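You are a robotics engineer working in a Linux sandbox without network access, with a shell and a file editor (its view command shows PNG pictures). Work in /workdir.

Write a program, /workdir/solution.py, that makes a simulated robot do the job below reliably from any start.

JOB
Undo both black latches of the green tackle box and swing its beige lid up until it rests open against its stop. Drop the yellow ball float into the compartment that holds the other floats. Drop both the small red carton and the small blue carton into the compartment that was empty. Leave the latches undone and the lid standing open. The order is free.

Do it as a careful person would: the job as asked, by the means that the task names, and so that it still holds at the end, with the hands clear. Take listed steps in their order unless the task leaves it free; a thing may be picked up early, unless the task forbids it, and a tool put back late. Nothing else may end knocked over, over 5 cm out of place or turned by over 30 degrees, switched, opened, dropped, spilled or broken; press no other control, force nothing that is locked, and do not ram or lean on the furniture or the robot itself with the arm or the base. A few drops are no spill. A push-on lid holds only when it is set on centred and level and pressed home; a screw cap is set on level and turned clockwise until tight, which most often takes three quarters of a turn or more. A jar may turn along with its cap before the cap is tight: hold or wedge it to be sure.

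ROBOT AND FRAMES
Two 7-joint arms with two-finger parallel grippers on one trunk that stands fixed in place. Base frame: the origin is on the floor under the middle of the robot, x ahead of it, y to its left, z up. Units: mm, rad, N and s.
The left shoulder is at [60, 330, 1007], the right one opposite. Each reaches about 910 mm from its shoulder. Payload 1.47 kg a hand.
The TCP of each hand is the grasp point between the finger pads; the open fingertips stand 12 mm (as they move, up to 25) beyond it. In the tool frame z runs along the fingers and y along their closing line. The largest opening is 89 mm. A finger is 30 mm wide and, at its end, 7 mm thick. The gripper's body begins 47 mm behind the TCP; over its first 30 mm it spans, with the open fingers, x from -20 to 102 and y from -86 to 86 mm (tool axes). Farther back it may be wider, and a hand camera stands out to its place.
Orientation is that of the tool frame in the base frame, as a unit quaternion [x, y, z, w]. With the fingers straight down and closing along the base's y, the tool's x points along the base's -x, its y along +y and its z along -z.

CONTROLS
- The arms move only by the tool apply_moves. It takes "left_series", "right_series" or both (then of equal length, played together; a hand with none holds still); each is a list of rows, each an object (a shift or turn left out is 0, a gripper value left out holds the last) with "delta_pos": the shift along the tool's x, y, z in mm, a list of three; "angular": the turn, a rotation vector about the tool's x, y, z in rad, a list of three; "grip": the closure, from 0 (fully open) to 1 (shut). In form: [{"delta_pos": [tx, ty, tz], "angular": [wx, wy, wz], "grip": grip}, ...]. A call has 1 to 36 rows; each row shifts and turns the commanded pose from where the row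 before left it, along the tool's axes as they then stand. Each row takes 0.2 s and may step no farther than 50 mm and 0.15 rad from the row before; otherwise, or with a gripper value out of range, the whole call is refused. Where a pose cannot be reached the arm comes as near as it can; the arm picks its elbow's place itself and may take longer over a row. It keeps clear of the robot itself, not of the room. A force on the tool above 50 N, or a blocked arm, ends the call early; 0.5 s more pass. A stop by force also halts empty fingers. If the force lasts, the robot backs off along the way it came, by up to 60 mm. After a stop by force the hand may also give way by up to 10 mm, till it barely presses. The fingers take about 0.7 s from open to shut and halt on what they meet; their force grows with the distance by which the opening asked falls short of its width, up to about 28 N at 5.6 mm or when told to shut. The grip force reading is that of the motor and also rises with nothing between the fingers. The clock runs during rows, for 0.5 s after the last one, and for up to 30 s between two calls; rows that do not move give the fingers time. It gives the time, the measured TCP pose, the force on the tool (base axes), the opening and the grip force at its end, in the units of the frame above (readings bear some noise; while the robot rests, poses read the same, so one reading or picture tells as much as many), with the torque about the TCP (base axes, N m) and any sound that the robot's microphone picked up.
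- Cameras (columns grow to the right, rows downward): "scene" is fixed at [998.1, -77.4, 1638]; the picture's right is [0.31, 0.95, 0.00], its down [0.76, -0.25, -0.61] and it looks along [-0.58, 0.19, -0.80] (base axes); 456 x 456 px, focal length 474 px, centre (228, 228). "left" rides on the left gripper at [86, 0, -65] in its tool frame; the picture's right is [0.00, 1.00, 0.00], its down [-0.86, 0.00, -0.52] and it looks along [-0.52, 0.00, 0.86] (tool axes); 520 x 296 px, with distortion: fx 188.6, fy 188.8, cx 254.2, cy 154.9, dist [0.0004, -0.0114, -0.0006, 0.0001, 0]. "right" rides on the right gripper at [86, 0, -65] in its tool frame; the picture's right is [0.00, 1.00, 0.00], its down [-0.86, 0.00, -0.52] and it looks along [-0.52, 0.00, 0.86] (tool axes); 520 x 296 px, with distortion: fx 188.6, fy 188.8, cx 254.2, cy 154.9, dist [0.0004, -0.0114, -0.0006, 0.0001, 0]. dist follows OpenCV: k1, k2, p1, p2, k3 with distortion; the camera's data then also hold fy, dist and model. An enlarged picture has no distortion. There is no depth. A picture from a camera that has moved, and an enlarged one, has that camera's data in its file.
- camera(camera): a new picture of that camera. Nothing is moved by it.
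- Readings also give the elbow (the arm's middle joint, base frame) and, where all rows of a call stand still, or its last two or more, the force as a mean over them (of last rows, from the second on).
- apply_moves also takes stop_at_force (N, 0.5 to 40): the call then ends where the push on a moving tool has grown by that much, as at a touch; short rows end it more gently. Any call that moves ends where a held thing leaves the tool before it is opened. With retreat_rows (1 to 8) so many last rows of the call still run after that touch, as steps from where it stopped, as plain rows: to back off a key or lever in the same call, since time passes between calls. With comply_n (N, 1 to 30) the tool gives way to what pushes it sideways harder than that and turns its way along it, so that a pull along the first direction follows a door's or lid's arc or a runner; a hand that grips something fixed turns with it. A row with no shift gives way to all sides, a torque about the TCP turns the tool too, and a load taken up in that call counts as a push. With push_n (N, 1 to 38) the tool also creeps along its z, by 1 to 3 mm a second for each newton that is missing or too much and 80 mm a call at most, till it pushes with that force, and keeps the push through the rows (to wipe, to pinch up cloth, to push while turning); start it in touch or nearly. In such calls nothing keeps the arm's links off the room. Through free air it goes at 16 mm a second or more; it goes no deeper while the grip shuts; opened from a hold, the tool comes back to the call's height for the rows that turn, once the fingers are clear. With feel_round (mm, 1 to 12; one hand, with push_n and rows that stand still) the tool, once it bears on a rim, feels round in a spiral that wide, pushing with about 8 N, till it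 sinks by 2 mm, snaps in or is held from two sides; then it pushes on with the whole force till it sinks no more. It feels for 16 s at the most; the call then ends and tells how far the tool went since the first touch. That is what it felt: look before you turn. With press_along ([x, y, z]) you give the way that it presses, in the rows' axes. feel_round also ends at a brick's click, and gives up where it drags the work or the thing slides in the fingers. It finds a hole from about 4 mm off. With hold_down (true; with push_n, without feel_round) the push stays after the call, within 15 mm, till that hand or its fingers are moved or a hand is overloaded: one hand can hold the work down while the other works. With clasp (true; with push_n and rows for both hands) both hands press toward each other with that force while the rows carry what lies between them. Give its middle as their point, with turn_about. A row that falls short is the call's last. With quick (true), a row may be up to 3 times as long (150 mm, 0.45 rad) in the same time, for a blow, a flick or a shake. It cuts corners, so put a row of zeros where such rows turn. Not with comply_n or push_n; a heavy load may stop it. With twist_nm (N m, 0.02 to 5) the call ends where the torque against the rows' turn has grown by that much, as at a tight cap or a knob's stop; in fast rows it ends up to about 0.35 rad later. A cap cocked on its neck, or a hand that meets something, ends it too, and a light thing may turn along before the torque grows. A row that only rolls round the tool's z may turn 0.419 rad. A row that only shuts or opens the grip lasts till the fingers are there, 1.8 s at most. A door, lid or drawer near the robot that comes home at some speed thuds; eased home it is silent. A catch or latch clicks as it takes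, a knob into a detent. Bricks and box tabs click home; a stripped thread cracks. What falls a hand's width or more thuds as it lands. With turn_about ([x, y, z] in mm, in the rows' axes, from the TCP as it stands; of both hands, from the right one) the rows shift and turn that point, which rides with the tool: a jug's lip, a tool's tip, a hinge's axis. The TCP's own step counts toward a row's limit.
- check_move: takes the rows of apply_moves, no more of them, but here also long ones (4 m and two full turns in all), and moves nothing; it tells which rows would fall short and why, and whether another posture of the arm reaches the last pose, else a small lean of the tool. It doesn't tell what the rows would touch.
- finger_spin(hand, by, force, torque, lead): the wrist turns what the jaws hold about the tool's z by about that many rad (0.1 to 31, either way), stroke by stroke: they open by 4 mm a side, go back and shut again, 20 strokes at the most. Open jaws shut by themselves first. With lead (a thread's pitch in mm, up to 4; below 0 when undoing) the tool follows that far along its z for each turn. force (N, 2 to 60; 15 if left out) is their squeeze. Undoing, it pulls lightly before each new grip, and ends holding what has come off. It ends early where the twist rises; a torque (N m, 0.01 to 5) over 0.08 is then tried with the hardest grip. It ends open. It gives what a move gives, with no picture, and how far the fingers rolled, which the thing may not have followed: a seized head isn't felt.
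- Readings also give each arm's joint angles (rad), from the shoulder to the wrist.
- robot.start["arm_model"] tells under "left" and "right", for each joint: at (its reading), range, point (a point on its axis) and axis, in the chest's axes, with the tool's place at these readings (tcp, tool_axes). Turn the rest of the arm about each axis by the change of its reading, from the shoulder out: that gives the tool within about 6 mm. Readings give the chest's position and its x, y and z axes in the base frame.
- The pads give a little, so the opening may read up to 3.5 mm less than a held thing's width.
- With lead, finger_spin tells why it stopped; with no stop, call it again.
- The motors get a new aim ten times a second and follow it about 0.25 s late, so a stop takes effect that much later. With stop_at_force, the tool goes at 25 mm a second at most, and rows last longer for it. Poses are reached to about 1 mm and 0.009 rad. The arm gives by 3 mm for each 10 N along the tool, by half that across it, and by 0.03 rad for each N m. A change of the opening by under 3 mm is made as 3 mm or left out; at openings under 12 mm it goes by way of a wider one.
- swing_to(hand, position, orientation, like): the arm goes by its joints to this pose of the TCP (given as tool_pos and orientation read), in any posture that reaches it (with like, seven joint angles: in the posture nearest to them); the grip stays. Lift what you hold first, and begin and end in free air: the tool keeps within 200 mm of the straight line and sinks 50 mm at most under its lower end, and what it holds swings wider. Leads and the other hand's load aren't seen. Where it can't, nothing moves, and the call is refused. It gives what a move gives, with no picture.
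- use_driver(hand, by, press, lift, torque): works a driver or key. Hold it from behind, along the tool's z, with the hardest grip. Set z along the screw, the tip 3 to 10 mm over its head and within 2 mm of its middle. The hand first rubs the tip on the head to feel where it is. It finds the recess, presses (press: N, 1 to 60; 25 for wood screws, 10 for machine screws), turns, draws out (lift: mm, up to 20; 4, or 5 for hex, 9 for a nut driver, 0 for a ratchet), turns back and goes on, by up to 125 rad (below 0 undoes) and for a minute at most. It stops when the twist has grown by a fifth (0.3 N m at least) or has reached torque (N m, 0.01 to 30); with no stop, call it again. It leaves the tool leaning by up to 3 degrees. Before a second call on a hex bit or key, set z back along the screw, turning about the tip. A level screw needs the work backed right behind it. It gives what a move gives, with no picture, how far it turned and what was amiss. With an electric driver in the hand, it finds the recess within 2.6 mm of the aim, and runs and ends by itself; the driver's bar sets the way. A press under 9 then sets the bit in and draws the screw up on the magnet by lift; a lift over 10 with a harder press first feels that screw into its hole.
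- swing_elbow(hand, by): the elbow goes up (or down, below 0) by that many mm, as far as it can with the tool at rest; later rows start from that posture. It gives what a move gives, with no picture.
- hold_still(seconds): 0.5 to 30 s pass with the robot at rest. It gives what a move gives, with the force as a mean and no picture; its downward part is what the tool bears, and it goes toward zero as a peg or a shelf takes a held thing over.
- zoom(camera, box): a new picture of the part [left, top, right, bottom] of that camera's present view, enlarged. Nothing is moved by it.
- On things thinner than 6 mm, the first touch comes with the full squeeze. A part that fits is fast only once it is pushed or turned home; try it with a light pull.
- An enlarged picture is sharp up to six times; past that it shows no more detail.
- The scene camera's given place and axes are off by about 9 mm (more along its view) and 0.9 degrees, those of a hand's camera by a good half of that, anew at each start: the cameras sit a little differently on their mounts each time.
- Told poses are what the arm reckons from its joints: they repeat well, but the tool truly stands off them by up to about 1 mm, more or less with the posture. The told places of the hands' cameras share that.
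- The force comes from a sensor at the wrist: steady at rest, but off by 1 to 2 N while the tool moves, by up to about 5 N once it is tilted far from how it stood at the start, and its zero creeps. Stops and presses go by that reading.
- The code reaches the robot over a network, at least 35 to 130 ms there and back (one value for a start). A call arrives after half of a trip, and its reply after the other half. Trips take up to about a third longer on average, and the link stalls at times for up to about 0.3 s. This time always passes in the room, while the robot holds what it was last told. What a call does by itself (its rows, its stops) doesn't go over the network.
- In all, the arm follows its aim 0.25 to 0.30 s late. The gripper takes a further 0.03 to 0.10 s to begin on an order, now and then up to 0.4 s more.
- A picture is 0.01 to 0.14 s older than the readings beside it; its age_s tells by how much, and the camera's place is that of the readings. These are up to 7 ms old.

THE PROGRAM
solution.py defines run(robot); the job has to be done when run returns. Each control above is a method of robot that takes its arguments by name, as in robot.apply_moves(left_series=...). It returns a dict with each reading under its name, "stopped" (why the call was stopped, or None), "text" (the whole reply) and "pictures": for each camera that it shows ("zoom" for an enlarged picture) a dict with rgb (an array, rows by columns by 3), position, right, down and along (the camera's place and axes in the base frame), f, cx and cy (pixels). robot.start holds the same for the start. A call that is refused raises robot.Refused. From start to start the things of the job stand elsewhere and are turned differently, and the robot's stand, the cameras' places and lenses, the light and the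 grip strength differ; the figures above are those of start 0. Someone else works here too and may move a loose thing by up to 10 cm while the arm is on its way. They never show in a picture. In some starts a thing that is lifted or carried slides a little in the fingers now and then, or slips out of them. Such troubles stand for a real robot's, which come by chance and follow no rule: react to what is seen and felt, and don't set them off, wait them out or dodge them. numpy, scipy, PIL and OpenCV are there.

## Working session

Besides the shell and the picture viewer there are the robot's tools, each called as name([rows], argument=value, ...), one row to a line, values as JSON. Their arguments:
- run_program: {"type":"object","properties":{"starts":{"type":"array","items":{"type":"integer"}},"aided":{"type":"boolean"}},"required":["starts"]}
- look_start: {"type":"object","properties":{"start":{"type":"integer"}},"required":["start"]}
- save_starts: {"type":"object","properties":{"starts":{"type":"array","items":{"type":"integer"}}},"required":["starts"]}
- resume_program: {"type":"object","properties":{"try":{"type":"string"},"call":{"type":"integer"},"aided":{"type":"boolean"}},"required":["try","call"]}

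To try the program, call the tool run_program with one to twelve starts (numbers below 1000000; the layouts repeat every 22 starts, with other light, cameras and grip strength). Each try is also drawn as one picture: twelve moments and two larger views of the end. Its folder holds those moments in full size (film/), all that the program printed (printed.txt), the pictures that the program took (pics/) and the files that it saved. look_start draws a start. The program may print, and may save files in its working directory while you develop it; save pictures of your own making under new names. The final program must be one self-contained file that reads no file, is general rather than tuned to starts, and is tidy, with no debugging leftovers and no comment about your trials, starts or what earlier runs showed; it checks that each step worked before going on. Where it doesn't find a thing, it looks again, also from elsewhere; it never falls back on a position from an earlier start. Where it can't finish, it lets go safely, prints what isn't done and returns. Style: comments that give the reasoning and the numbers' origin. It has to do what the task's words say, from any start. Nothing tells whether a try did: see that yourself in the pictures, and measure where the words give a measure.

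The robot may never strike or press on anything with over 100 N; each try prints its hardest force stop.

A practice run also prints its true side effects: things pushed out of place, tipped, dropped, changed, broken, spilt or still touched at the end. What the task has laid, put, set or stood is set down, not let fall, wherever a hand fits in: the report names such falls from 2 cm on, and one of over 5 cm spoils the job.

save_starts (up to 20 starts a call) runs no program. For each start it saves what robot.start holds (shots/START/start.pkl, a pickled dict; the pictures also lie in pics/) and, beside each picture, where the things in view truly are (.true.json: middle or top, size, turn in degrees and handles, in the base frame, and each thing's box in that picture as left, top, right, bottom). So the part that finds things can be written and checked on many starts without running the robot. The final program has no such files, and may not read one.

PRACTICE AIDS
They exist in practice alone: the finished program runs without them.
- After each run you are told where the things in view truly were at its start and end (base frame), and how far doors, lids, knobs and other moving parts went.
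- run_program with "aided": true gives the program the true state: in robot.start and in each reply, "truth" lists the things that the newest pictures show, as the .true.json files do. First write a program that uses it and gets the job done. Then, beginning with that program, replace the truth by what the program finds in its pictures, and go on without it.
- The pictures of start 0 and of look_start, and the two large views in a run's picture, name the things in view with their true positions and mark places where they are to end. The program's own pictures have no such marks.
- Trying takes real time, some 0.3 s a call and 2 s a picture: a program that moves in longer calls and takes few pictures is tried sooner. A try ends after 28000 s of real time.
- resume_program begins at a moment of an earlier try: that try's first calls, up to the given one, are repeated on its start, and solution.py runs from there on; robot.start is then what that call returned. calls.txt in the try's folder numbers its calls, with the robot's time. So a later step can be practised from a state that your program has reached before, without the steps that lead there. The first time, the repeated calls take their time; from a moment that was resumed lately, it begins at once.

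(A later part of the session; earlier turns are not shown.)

run_program(starts=[80,81,82,83,84,85,86,87,88,89,90,91], aided=true)

```text
start 80: the program ran to its end; ended at 327 s after 215 calls; force stops 0; side effects: none; picture: runs/035_start80/film.png
truly, at the start (base frame, mm): left tackle box latch middle [561.0, 195.0, 823.0], turned to -0.0 degrees (shut 0.0, open 80.0); right tackle box latch middle [561.0, 5.0, 823.0], turned to -0.0 degrees (shut 0.0, open 80.0); tackle box lid middle [649.0, 100.0, 827.0], turned to -0.0 degrees (shut 0.0, open 104.0); fishing float middle [504.0, -366.0, 778.0], turned -131.0 degrees; carton of swivels middle [681.0, -264.0, 770.0], turned 175.0 degrees; carton of snaps middle [698.0, 399.0, 770.0], turned -123.0 degrees
truly, at the end (base frame, mm): left tackle box latch middle [551.0, 190.0, 807.0], turned to 80.0 degrees (shut 0.0, open 80.0); right tackle box latch middle [556.0, 0.0, 807.0], turned to 80.0 degrees (shut 0.0, open 80.0); tackle box lid middle [775.0, 100.0, 906.0], turned to 104.0 degrees (shut 0.0, open 104.0); fishing float middle [661.0, 72.0, 783.0], turned -126.0 degrees; tackle box float compartment top [662.0, 97.0, 764.0], turned -89.0 degrees; carton of swivels middle [702.0, -4.0, 774.0], turned 91.0 degrees; tackle box flasher compartment top [665.0, -5.0, 764.0], turned -89.0 degrees; carton of snaps middle [638.0, 5.0, 774.0], turned -59.0 degrees; small lead sinker middle [597.0, 205.0, 770.0], turned -91.0 degrees; small lead sinker middle [627.0, 198.0, 770.0], turned -98.0 degrees; medium lead sinker middle [658.0, 206.0, 772.0], turned -79.0 degrees
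truly, parts that move: left tackle box latch turns from 0 (shut) to 80 (open) degrees: -0 at the start, -0 to 80 on the way, 80 at the end; right tackle box latch turns from 0 (shut) to 80 (open) degrees: -0 at the start, -0 to 80 on the way, 80 at the end; tackle box lid turns from 0 (shut) to 104 (open) degrees: -0 at the start, -0 to 104 on the way, 104 at the end
all done

start 81: the program ran to its end; ended at 319 s after 211 calls; force stops 0; side effects: none; picture: runs/035_start81/film.png
truly, at the start (base frame, mm): left tackle box latch middle [561.0, 145.0, 823.0], turned to -0.0 degrees (shut 0.0, open 80.0); right tackle box latch middle [561.0, -45.0, 823.0], turned to -0.0 degrees (shut 0.0, open 80.0); tackle box lid middle [649.0, 50.0, 827.0], turned to -0.0 degrees (shut 0.0, open 104.0); fishing float middle [545.0, -140.0, 778.0], turned -141.0 degrees; carton of swivels middle [512.0, -394.0, 770.0], turned 164.0 degrees; carton of snaps middle [549.0, 334.0, 770.0], turned 80.0 degrees
truly, at the end (base frame, mm): left tackle box latch middle [551.0, 145.0, 807.0], turned to 80.0 degrees (shut 0.0, open 80.0); right tackle box latch middle [552.0, -45.0, 807.0], turned to 80.0 degrees (shut 0.0, open 80.0); tackle box lid middle [773.0, 51.0, 906.0], turned to 104.0 degrees (shut 0.0, open 104.0); fishing float middle [660.0, 22.0, 782.0], turned -141.0 degrees; tackle box float compartment top [660.0, 49.0, 764.0], turned -90.0 degrees; carton of swivels middle [699.0, -57.0, 774.0], turned 92.0 degrees; tackle box flasher compartment top [660.0, -53.0, 764.0], turned -90.0 degrees; carton of snaps middle [634.0, -59.0, 774.0], turned 89.0 degrees; small lead sinker middle [597.0, 159.0, 770.0], turned -92.0 degrees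; small lead sinker middle [627.0, 151.0, 770.0], turned -99.0 degrees
truly, parts that move: left tackle box latch turns from 0 (shut) to 80 (open) degrees: -0 at the start, -0 to 80 on the way, 80 at the end; right tackle box latch turns from 0 (shut) to 80 (open) degrees: -0 at the start, -0 to 80 on the way, 80 at the end; tackle box lid turns from 0 (shut) to 104 (open) degrees: -0 at the start, -0 to 104 on the way, 104 at the end
all done

start 82: the program ran to its end; ended at 335 s after 223 calls; force stops 0; side effects: none; picture: runs/035_start82/film.png
truly, at the start (base frame, mm): left tackle box latch middle [561.0, 95.0, 823.0], turned to -0.0 degrees (shut 0.0, open 80.0); right tackle box latch middle [561.0, -95.0, 823.0], turned to -0.0 degrees (shut 0.0, open 80.0); tackle box lid middle [649.0, 0.0, 827.0], turned to -0.0 degrees (shut 0.0, open 104.0); fishing float middle [673.0, -476.0, 778.0], turned 114.0 degrees; carton of swivels middle [561.0, -439.0, 770.0], turned 49.0 degrees; carton of snaps middle [660.0, 213.0, 770.0], turned -128.0 degrees
truly, at the end (base frame, mm): left tackle box latch middle [550.0, 91.0, 807.0], turned to 80.0 degrees (shut 0.0, open 80.0); right tackle box latch middle [552.0, -99.0, 807.0], turned to 80.0 degrees (shut 0.0, open 80.0); tackle box lid middle [772.0, -2.0, 906.0], turned to 104.0 degrees (shut 0.0, open 104.0); fishing float middle [663.0, -31.0, 782.0], turned 117.0 degrees; tackle box float compartment top [660.0, -4.0, 764.0], turned -89.0 degrees; carton of swivels middle [705.0, -116.0, 774.0], turned 88.0 degrees; tackle box flasher compartment top [661.0, -106.0, 764.0], turned -89.0 degrees; carton of snaps middle [643.0, -94.0, 774.0], turned -91.0 degrees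; small lead sinker middle [596.0, 105.0, 770.0], turned -92.0 degrees
truly, parts that move: left tackle box latch turns from 0 (shut) to 80 (open) degrees: -0 at the start, -0 to 80 on the way, 80 at the end; right tackle box latch turns from 0 (shut) to 80 (open) degrees: -0 at the start, -0 to 80 on the way, 80 at the end; tackle box lid turns from 0 (shut) to 104 (open) degrees: -0 at the start, -0 to 104 on the way, 104 at the end
trying the blue carton again, since it no longer lies where it was seen
all done

start 83: the program ran to its end; ended at 316 s after 214 calls; force stops 0; side effects: none; picture: runs/035_start83/film.png
truly, at the start (base frame, mm): left tackle box latch middle [561.0, 195.0, 823.0], turned to -0.0 degrees (shut 0.0, open 80.0); right tackle box latch middle [561.0, 5.0, 823.0], turned to -0.0 degrees (shut 0.0, open 80.0); tackle box lid middle [649.0, 100.0, 827.0], turned to -0.0 degrees (shut 0.0, open 104.0); fishing float middle [546.0, -150.0, 778.0], turned -3.0 degrees; carton of swivels middle [557.0, -438.0, 770.0], turned 99.0 degrees; carton of snaps middle [718.0, 297.0, 770.0], turned 14.0 degrees
truly, at the end (base frame, mm): left tackle box latch middle [551.0, 190.0, 807.0], turned to 80.0 degrees (shut 0.0, open 80.0); right tackle box latch middle [557.0, 0.0, 807.0], turned to 80.0 degrees (shut 0.0, open 80.0); tackle box lid middle [775.0, 102.0, 906.0], turned to 104.0 degrees (shut 0.0, open 104.0); fishing float middle [665.0, 70.0, 782.0], turned -6.0 degrees; tackle box float compartment top [662.0, 97.0, 764.0], turned -88.0 degrees; carton of swivels middle [704.0, -14.0, 774.0], turned 94.0 degrees; tackle box flasher compartment top [666.0, -5.0, 764.0], turned -88.0 degrees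; carton of snaps middle [635.0, -10.0, 774.0], turned -27.0 degrees; small lead sinker middle [597.0, 205.0, 770.0], turned -91.0 degrees; small lead sinker middle [626.0, 198.0, 770.0], turned -97.0 degrees; medium lead sinker middle [658.0, 206.0, 772.0], turned -78.0 degrees
truly, parts that move: left tackle box latch turns from 0 (shut) to 80 (open) degrees: -0 at the start, -0 to 80 on the way, 80 at the end; right tackle box latch turns from 0 (shut) to 80 (open) degrees: -0 at the start, -0 to 80 on the way, 80 at the end; tackle box lid turns from 0 (shut) to 104 (open) degrees: -0 at the start, -0 to 104 on the way, 104 at the end
all done

start 84: the program ran to its end; ended at 309 s after 202 calls; force stops 0; side effects: none; picture: runs/035_start84/film.png
truly, at the start (base frame, mm): left tackle box latch middle [561.0, 95.0, 823.0], turned to -0.0 degrees (shut 0.0, open 80.0); right tackle box latch middle [561.0, -95.0, 823.0], turned to -0.0 degrees (shut 0.0, open 80.0); tackle box lid middle [649.0, 0.0, 827.0], turned to -0.0 degrees (shut 0.0, open 104.0); fishing float middle [552.0, -299.0, 778.0], turned 35.0 degrees; carton of swivels middle [539.0, -431.0, 770.0], turned 105.0 degrees; carton of snaps middle [718.0, 275.0, 770.0], turned 87.0 degrees
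truly, at the end (base frame, mm): left tackle box latch middle [551.0, 87.0, 807.0], turned to 80.0 degrees (shut 0.0, open 80.0); right tackle box latch middle [553.0, -103.0, 807.0], turned to 80.0 degrees (shut 0.0, open 80.0); tackle box lid middle [773.0, -6.0, 906.0], turned to 104.0 degrees (shut 0.0, open 104.0); fishing float middle [665.0, -40.0, 782.0], turned 34.0 degrees; tackle box float compartment top [660.0, -8.0, 764.0], turned -89.0 degrees; carton of swivels middle [700.0, -117.0, 774.0], turned 92.0 degrees; tackle box flasher compartment top [661.0, -110.0, 764.0], turned -89.0 degrees; carton of snaps middle [633.0, -115.0, 774.0], turned 122.0 degrees
truly, parts that move: left tackle box latch turns from 0 (shut) to 80 (open) degrees: -0 at the start, -0 to 80 on the way, 80 at the end; right tackle box latch turns from 0 (shut) to 80 (open) degrees: -0 at the start, -0 to 80 on the way, 80 at the end; tackle box lid turns from 0 (shut) to 104 (open) degrees: -0 at the start, -0 to 104 on the way, 104 at the end
all done

start 85: the program ran to its end; ended at 318 s after 211 calls; force stops 0; side effects: none; picture: runs/035_start85/film.png
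truly, at the start (base frame, mm): left tackle box latch middle [561.0, 195.0, 823.0], turned to -0.0 degrees (shut 0.0, open 80.0); right tackle box latch middle [561.0, 5.0, 823.0], turned to -0.0 degrees (shut 0.0, open 80.0); tackle box lid middle [649.0, 100.0, 827.0], turned to -0.0 degrees (shut 0.0, open 104.0); fishing float middle [552.0, -109.0, 778.0], turned -103.0 degrees; carton of swivels middle [691.0, -358.0, 770.0], turned 33.0 degrees; carton of snaps middle [691.0, 380.0, 770.0], turned 103.0 degrees
truly, at the end (base frame, mm): left tackle box latch middle [551.0, 187.0, 807.0], turned to 80.0 degrees (shut 0.0, open 80.0); right tackle box latch middle [558.0, -3.0, 807.0], turned to 80.0 degrees (shut 0.0, open 80.0); tackle box lid middle [776.0, 99.0, 906.0], turned to 104.0 degrees (shut 0.0, open 104.0); fishing float middle [664.0, 66.0, 782.0], turned -102.0 degrees; tackle box float compartment top [663.0, 95.0, 764.0], turned -88.0 degrees; carton of swivels middle [703.0, -16.0, 774.0], turned 92.0 degrees; tackle box flasher compartment top [666.0, -7.0, 764.0], turned -88.0 degrees; carton of snaps middle [642.0, -21.0, 774.0], turned 92.0 degrees; small lead sinker middle [597.0, 203.0, 770.0], turned -91.0 degrees; small lead sinker middle [627.0, 195.0, 770.0], turned -97.0 degrees; medium lead sinker middle [658.0, 204.0, 772.0], turned -78.0 degrees
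truly, parts that move: left tackle box latch turns from 0 (shut) to 80 (open) degrees: -0 at the start, -0 to 80 on the way, 80 at the end; right tackle box latch turns from 0 (shut) to 80 (open) degrees: -0 at the start, -0 to 80 on the way, 80 at the end; tackle box lid turns from 0 (shut) to 104 (open) degrees: -0 at the start, -0 to 104 on the way, 104 at the end
all done

start 86: the program ran to its end; ended at 334 s after 218 calls; force stops 0; side effects: none; picture: runs/035_start86/film.png
truly, at the start (base frame, mm): left tackle box latch middle [561.0, 95.0, 823.0], turned to -0.0 degrees (shut 0.0, open 80.0); right tackle box latch middle [561.0, -95.0, 823.0], turned to -0.0 degrees (shut 0.0, open 80.0); tackle box lid middle [649.0, 0.0, 827.0], turned to -0.0 degrees (shut 0.0, open 104.0); fishing float middle [512.0, -324.0, 778.0], turned 111.0 degrees; carton of swivels middle [571.0, -354.0, 770.0], turned 1.0 degrees; carton of snaps middle [619.0, 222.0, 770.0], turned 66.0 degrees
truly, at the end (base frame, mm): left tackle box latch middle [543.0, 87.0, 807.0], turned to 80.0 degrees (shut 0.0, open 80.0); right tackle box latch middle [555.0, -103.0, 807.0], turned to 80.0 degrees (shut 0.0, open 80.0); tackle box lid middle [770.0, 6.0, 906.0], turned to 104.0 degrees (shut 0.0, open 104.0); fishing float middle [616.0, 24.0, 782.0], turned 93.0 degrees; tackle box float compartment top [657.0, -2.0, 764.0], turned -86.0 degrees; carton of swivels middle [711.0, -114.0, 774.0], turned 93.0 degrees; tackle box flasher compartment top [664.0, -104.0, 764.0], turned -86.0 degrees; carton of snaps middle [649.0, -96.0, 774.0], turned 94.0 degrees; small lead sinker middle [589.0, 104.0, 770.0], turned -89.0 degrees
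truly, parts that move: left tackle box latch turns from 0 (shut) to 80 (open) degrees: -0 at the start, -0 to 80 on the way, 80 at the end; right tackle box latch turns from 0 (shut) to 80 (open) degrees: -0 at the start, -0 to 80 on the way, 80 at the end; tackle box lid turns from 0 (shut) to 104 (open) degrees: -0 at the start, -0 to 104 on the way, 104 at the end
all done

start 87: the program ran to its end; ended at 344 s after 233 calls; force stops 0; side effects: none; picture: runs/035_start87/film.png
truly, at the start (base frame, mm): left tackle box latch middle [561.0, 145.0, 823.0], turned to -0.0 degrees (shut 0.0, open 80.0); right tackle box latch middle [561.0, -45.0, 823.0], turned to -0.0 degrees (shut 0.0, open 80.0); tackle box lid middle [649.0, 50.0, 827.0], turned to -0.0 degrees (shut 0.0, open 104.0); fishing float middle [569.0, -290.0, 778.0], turned 144.0 degrees; carton of swivels middle [596.0, -356.0, 770.0], turned 135.0 degrees; carton of snaps middle [506.0, 124.0, 770.0], turned -93.0 degrees
truly, at the end (base frame, mm): left tackle box latch middle [553.0, 142.0, 807.0], turned to 80.0 degrees (shut 0.0, open 80.0); right tackle box latch middle [559.0, -48.0, 807.0], turned to 80.0 degrees (shut 0.0, open 80.0); tackle box lid middle [777.0, 54.0, 906.0], turned to 104.0 degrees (shut 0.0, open 104.0); fishing float middle [668.0, 22.0, 782.0], turned 145.0 degrees; tackle box float compartment top [664.0, 49.0, 764.0], turned -88.0 degrees; carton of swivels middle [709.0, -57.0, 774.0], turned 92.0 degrees; tackle box flasher compartment top [668.0, -53.0, 764.0], turned -88.0 degrees; carton of snaps middle [645.0, -59.0, 774.0], turned 151.0 degrees; small lead sinker middle [599.0, 157.0, 770.0], turned -90.0 degrees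; small lead sinker middle [628.0, 150.0, 770.0], turned -97.0 degrees
truly, parts that move: left tackle box latch turns from 0 (shut) to 80 (open) degrees: -0 at the start, -0 to 80 on the way, 80 at the end; right tackle box latch turns from 0 (shut) to 80 (open) degrees: -0 at the start, -0 to 80 on the way, 80 at the end; tackle box lid turns from 0 (shut) to 104 (open) degrees: -0 at the start, -0 to 104 on the way, 104 at the end
trying the blue carton again, since it no longer lies where it was seen
all done

start 88: the program ran to its end; ended at 312 s after 211 calls; force stops 0; side effects: none; picture: runs/035_start88/film.png
truly, at the start (base frame, mm): left tackle box latch middle [561.0, 145.0, 823.0], turned to -0.0 degrees (shut 0.0, open 80.0); right tackle box latch middle [561.0, -45.0, 823.0], turned to -0.0 degrees (shut 0.0, open 80.0); tackle box lid middle [649.0, 50.0, 827.0], turned to -0.0 degrees (shut 0.0, open 104.0); fishing float middle [656.0, -147.0, 778.0], turned -161.0 degrees; carton of swivels middle [539.0, -206.0, 770.0], turned -145.0 degrees; carton of snaps middle [652.0, 330.0, 770.0], turned 127.0 degrees
truly, at the end (base frame, mm): left tackle box latch middle [553.0, 142.0, 807.0], turned to 80.0 degrees (shut 0.0, open 80.0); right tackle box latch middle [557.0, -48.0, 807.0], turned to 80.0 degrees (shut 0.0, open 80.0); tackle box lid middle [776.0, 52.0, 906.0], turned to 104.0 degrees (shut 0.0, open 104.0); fishing float middle [708.0, 76.0, 782.0], turned -161.0 degrees; tackle box float compartment top [663.0, 48.0, 764.0], turned -89.0 degrees; carton of swivels middle [705.0, -64.0, 774.0], turned -89.0 degrees; tackle box flasher compartment top [666.0, -54.0, 764.0], turned -89.0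 degrees; carton of snaps middle [644.0, -57.0, 774.0], turned 121.0 degrees; small lead sinker middle [598.0, 157.0, 770.0], turned -91.0 degrees; small lead sinker middle [628.0, 149.0, 770.0], turned -98.0 degrees
truly, parts that move: left tackle box latch turns from 0 (shut) to 80 (open) degrees: -0 at the start, -0 to 80 on the way, 80 at the end; right tackle box latch turns from 0 (shut) to 80 (open) degrees: -0 at the start, -0 to 80 on the way, 80 at the end; tackle box lid turns from 0 (shut) to 104 (open) degrees: -0 at the start, -0 to 104 on the way, 104 at the end
all done

start 89: the program ran to its end; ended at 336 s after 226 calls; force stops 0; side effects: none; picture: runs/035_start89/film.png
truly, at the start (base frame, mm): left tackle box latch middle [561.0, 145.0, 823.0], turned to -0.0 degrees (shut 0.0, open 80.0); right tackle box latch middle [561.0, -45.0, 823.0], turned to -0.0 degrees (shut 0.0, open 80.0); tackle box lid middle [649.0, 50.0, 827.0], turned to -0.0 degrees (shut 0.0, open 104.0); fishing float middle [637.0, -254.0, 778.0], turned 63.0 degrees; carton of swivels middle [515.0, -472.0, 770.0], turned 158.0 degrees; carton of snaps middle [651.0, 314.0, 770.0], turned 162.0 degrees
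truly, at the end (base frame, mm): left tackle box latch middle [552.0, 138.0, 807.0], turned to 80.0 degrees (shut 0.0, open 80.0); right tackle box latch middle [557.0, -52.0, 807.0], turned to 80.0 degrees (shut 0.0, open 80.0); tackle box lid middle [776.0, 49.0, 906.0], turned to 104.0 degrees (shut 0.0, open 104.0); fishing float middle [618.0, 72.0, 782.0], turned 66.0 degrees; tackle box float compartment top [663.0, 45.0, 764.0], turned -88.0 degrees; carton of swivels middle [701.0, -66.0, 774.0], turned 91.0 degrees; tackle box flasher compartment top [666.0, -57.0, 764.0], turned -88.0 degrees; carton of snaps middle [640.0, -66.0, 774.0], turned 122.0 degrees; small lead sinker middle [597.0, 153.0, 770.0], turned -91.0 degrees; small lead sinker middle [627.0, 146.0, 770.0], turned -97.0 degrees
truly, parts that move: left tackle box latch turns from 0 (shut) to 80 (open) degrees: -0 at the start, -0 to 80 on the way, 80 at the end; right tackle box latch turns from 0 (shut) to 80 (open) degrees: -0 at the start, -0 to 80 on the way, 80 at the end; tackle box lid turns from 0 (shut) to 104 (open) degrees: -0 at the start, -0 to 104 on the way, 104 at the end
trying the blue carton again, since it no longer lies where it was seen
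all done

start 90: the program ran to its end; ended at 326 s after 211 calls; force stops 0; side effects: none; picture: runs/035_start90/film.png
truly, at the start (base frame, mm): left tackle box latch middle [561.0, 145.0, 823.0], turned to -0.0 degrees (shut 0.0, open 80.0); right tackle box latch middle [561.0, -45.0, 823.0], turned to -0.0 degrees (shut 0.0, open 80.0); tackle box lid middle [649.0, 50.0, 827.0], turned to -0.0 degrees (shut 0.0, open 104.0); fishing float middle [704.0, -279.0, 778.0], turned -114.0 degrees; carton of swivels middle [501.0, -407.0, 770.0], turned 56.0 degrees; carton of snaps middle [639.0, 248.0, 770.0], turned 31.0 degrees
truly, at the end (base frame, mm): left tackle box latch middle [550.0, 146.0, 807.0], turned to 80.0 degrees (shut 0.0, open 80.0); right tackle box latch middle [547.0, -44.0, 807.0], turned to 80.0 degrees (shut 0.0, open 80.0); tackle box lid middle [769.0, 47.0, 906.0], turned to 104.0 degrees (shut 0.0, open 104.0); fishing float middle [612.0, 66.0, 782.0], turned -121.0 degrees; tackle box float compartment top [657.0, 48.0, 764.0], turned -91.0 degrees; carton of swivels middle [691.0, -62.0, 774.0], turned 89.0 degrees; tackle box flasher compartment top [655.0, -54.0, 764.0], turned -91.0 degrees; carton of snaps middle [621.0, -57.0, 774.0], turned -31.0 degrees; small lead sinker middle [596.0, 159.0, 770.0], turned -93.0 degrees; small lead sinker middle [625.0, 150.0, 770.0], turned -100.0 degrees
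truly, parts that move: left tackle box latch turns from 0 (shut) to 80 (open) degrees: -0 at the start, -0 to 80 on the way, 80 at the end; right tackle box latch turns from 0 (shut) to 80 (open) degrees: -0 at the start, -0 to 80 on the way, 80 at the end; tackle box lid turns from 0 (shut) to 104 (open) degrees: -0 at the start, -0 to 104 on the way, 104 at the end
all done

start 91: the program ran to its end; ended at 344 s after 234 calls; force stops 0; side effects: none; picture: runs/035_start91/film.png
truly, at the start (base frame, mm): left tackle box latch middle [561.0, 145.0, 823.0], turned to -0.0 degrees (shut 0.0, open 80.0); right tackle box latch middle [561.0, -45.0, 823.0], turned to -0.0 degrees (shut 0.0, open 80.0); tackle box lid middle [649.0, 50.0, 827.0], turned to -0.0 degrees (shut 0.0, open 104.0); fishing float middle [524.0, -117.0, 778.0], turned 65.0 degrees; carton of swivels middle [518.0, -210.0, 770.0], turned 115.0 degrees; carton of snaps middle [508.0, 211.0, 770.0], turned 146.0 degrees
truly, at the end (base frame, mm): left tackle box latch middle [547.0, 139.0, 807.0], turned to 80.0 degrees (shut 0.0, open 80.0); right tackle box latch middle [550.0, -51.0, 807.0], turned to 80.0 degrees (shut 0.0, open 80.0); tackle box lid middle [769.0, 47.0, 906.0], turned to 104.0 degrees (shut 0.0, open 104.0); fishing float middle [595.0, 75.0, 782.0], turned 84.0 degrees; tackle box float compartment top [657.0, 44.0, 764.0], turned -89.0 degrees; carton of swivels middle [695.0, -64.0, 774.0], turned 90.0 degrees; tackle box flasher compartment top [658.0, -58.0, 764.0], turned -89.0 degrees; carton of snaps middle [636.0, -48.0, 774.0], turned 92.0 degrees; small lead sinker middle [593.0, 154.0, 770.0], turned -92.0 degrees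; small lead sinker middle [623.0, 145.0, 770.0], turned -98.0 degrees
truly, parts that move: left tackle box latch turns from 0 (shut) to 80 (open) degrees: -0 at the start, -0 to 80 on the way, 80 at the end; right tackle box latch turns from 0 (shut) to 80 (open) degrees: -0 at the start, -0 to 80 on the way, 80 at the end; tackle box lid turns from 0 (shut) to 104 (open) degrees: -0 at the start, -0 to 104 on the way, 104 at the end
trying the blue carton again, since it no longer lies where it was seen
all done
```

```bash
cd /workdir && ls && wc -l src/*.py && grep "PRE None" runs/035_*/log.txt | head -20; ls runs | tail -15
```

```text
dev
lst.py
m.png
m0.png
m1.png
m2.png
m4.png
pics
runs
shots
solution.py
src
src_031
start0
  264 src/a_geometry.py
  503 src/b_vision.py
  278 src/c_hand.py
  586 src/d_job.py
 1631 total
runs/035_start82/log.txt:  228 #142 PRE None err [30.1 75.1 -0.3] yaw -4 tilt (0, 0)
runs/035_start87/log.txt:  239 #154 PRE None err [71.2 10.1 -0.6] yaw -1 tilt (0, 0)
runs/035_start89/log.txt:  235 #148 PRE None err [-37.  -57.8  -0.4] yaw 0 tilt (0, 0)
runs/035_start91/log.txt:  245 #155 PRE None err [-45.9 -37.2  -0.5] yaw -5 tilt (0, 0)
034_start72
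034_start73
034_start74
035_start80
035_start81
035_start82
035_start83
035_start84
035_start85
035_start86
035_start87
035_start88
035_start89
035_start90
035_start91
```

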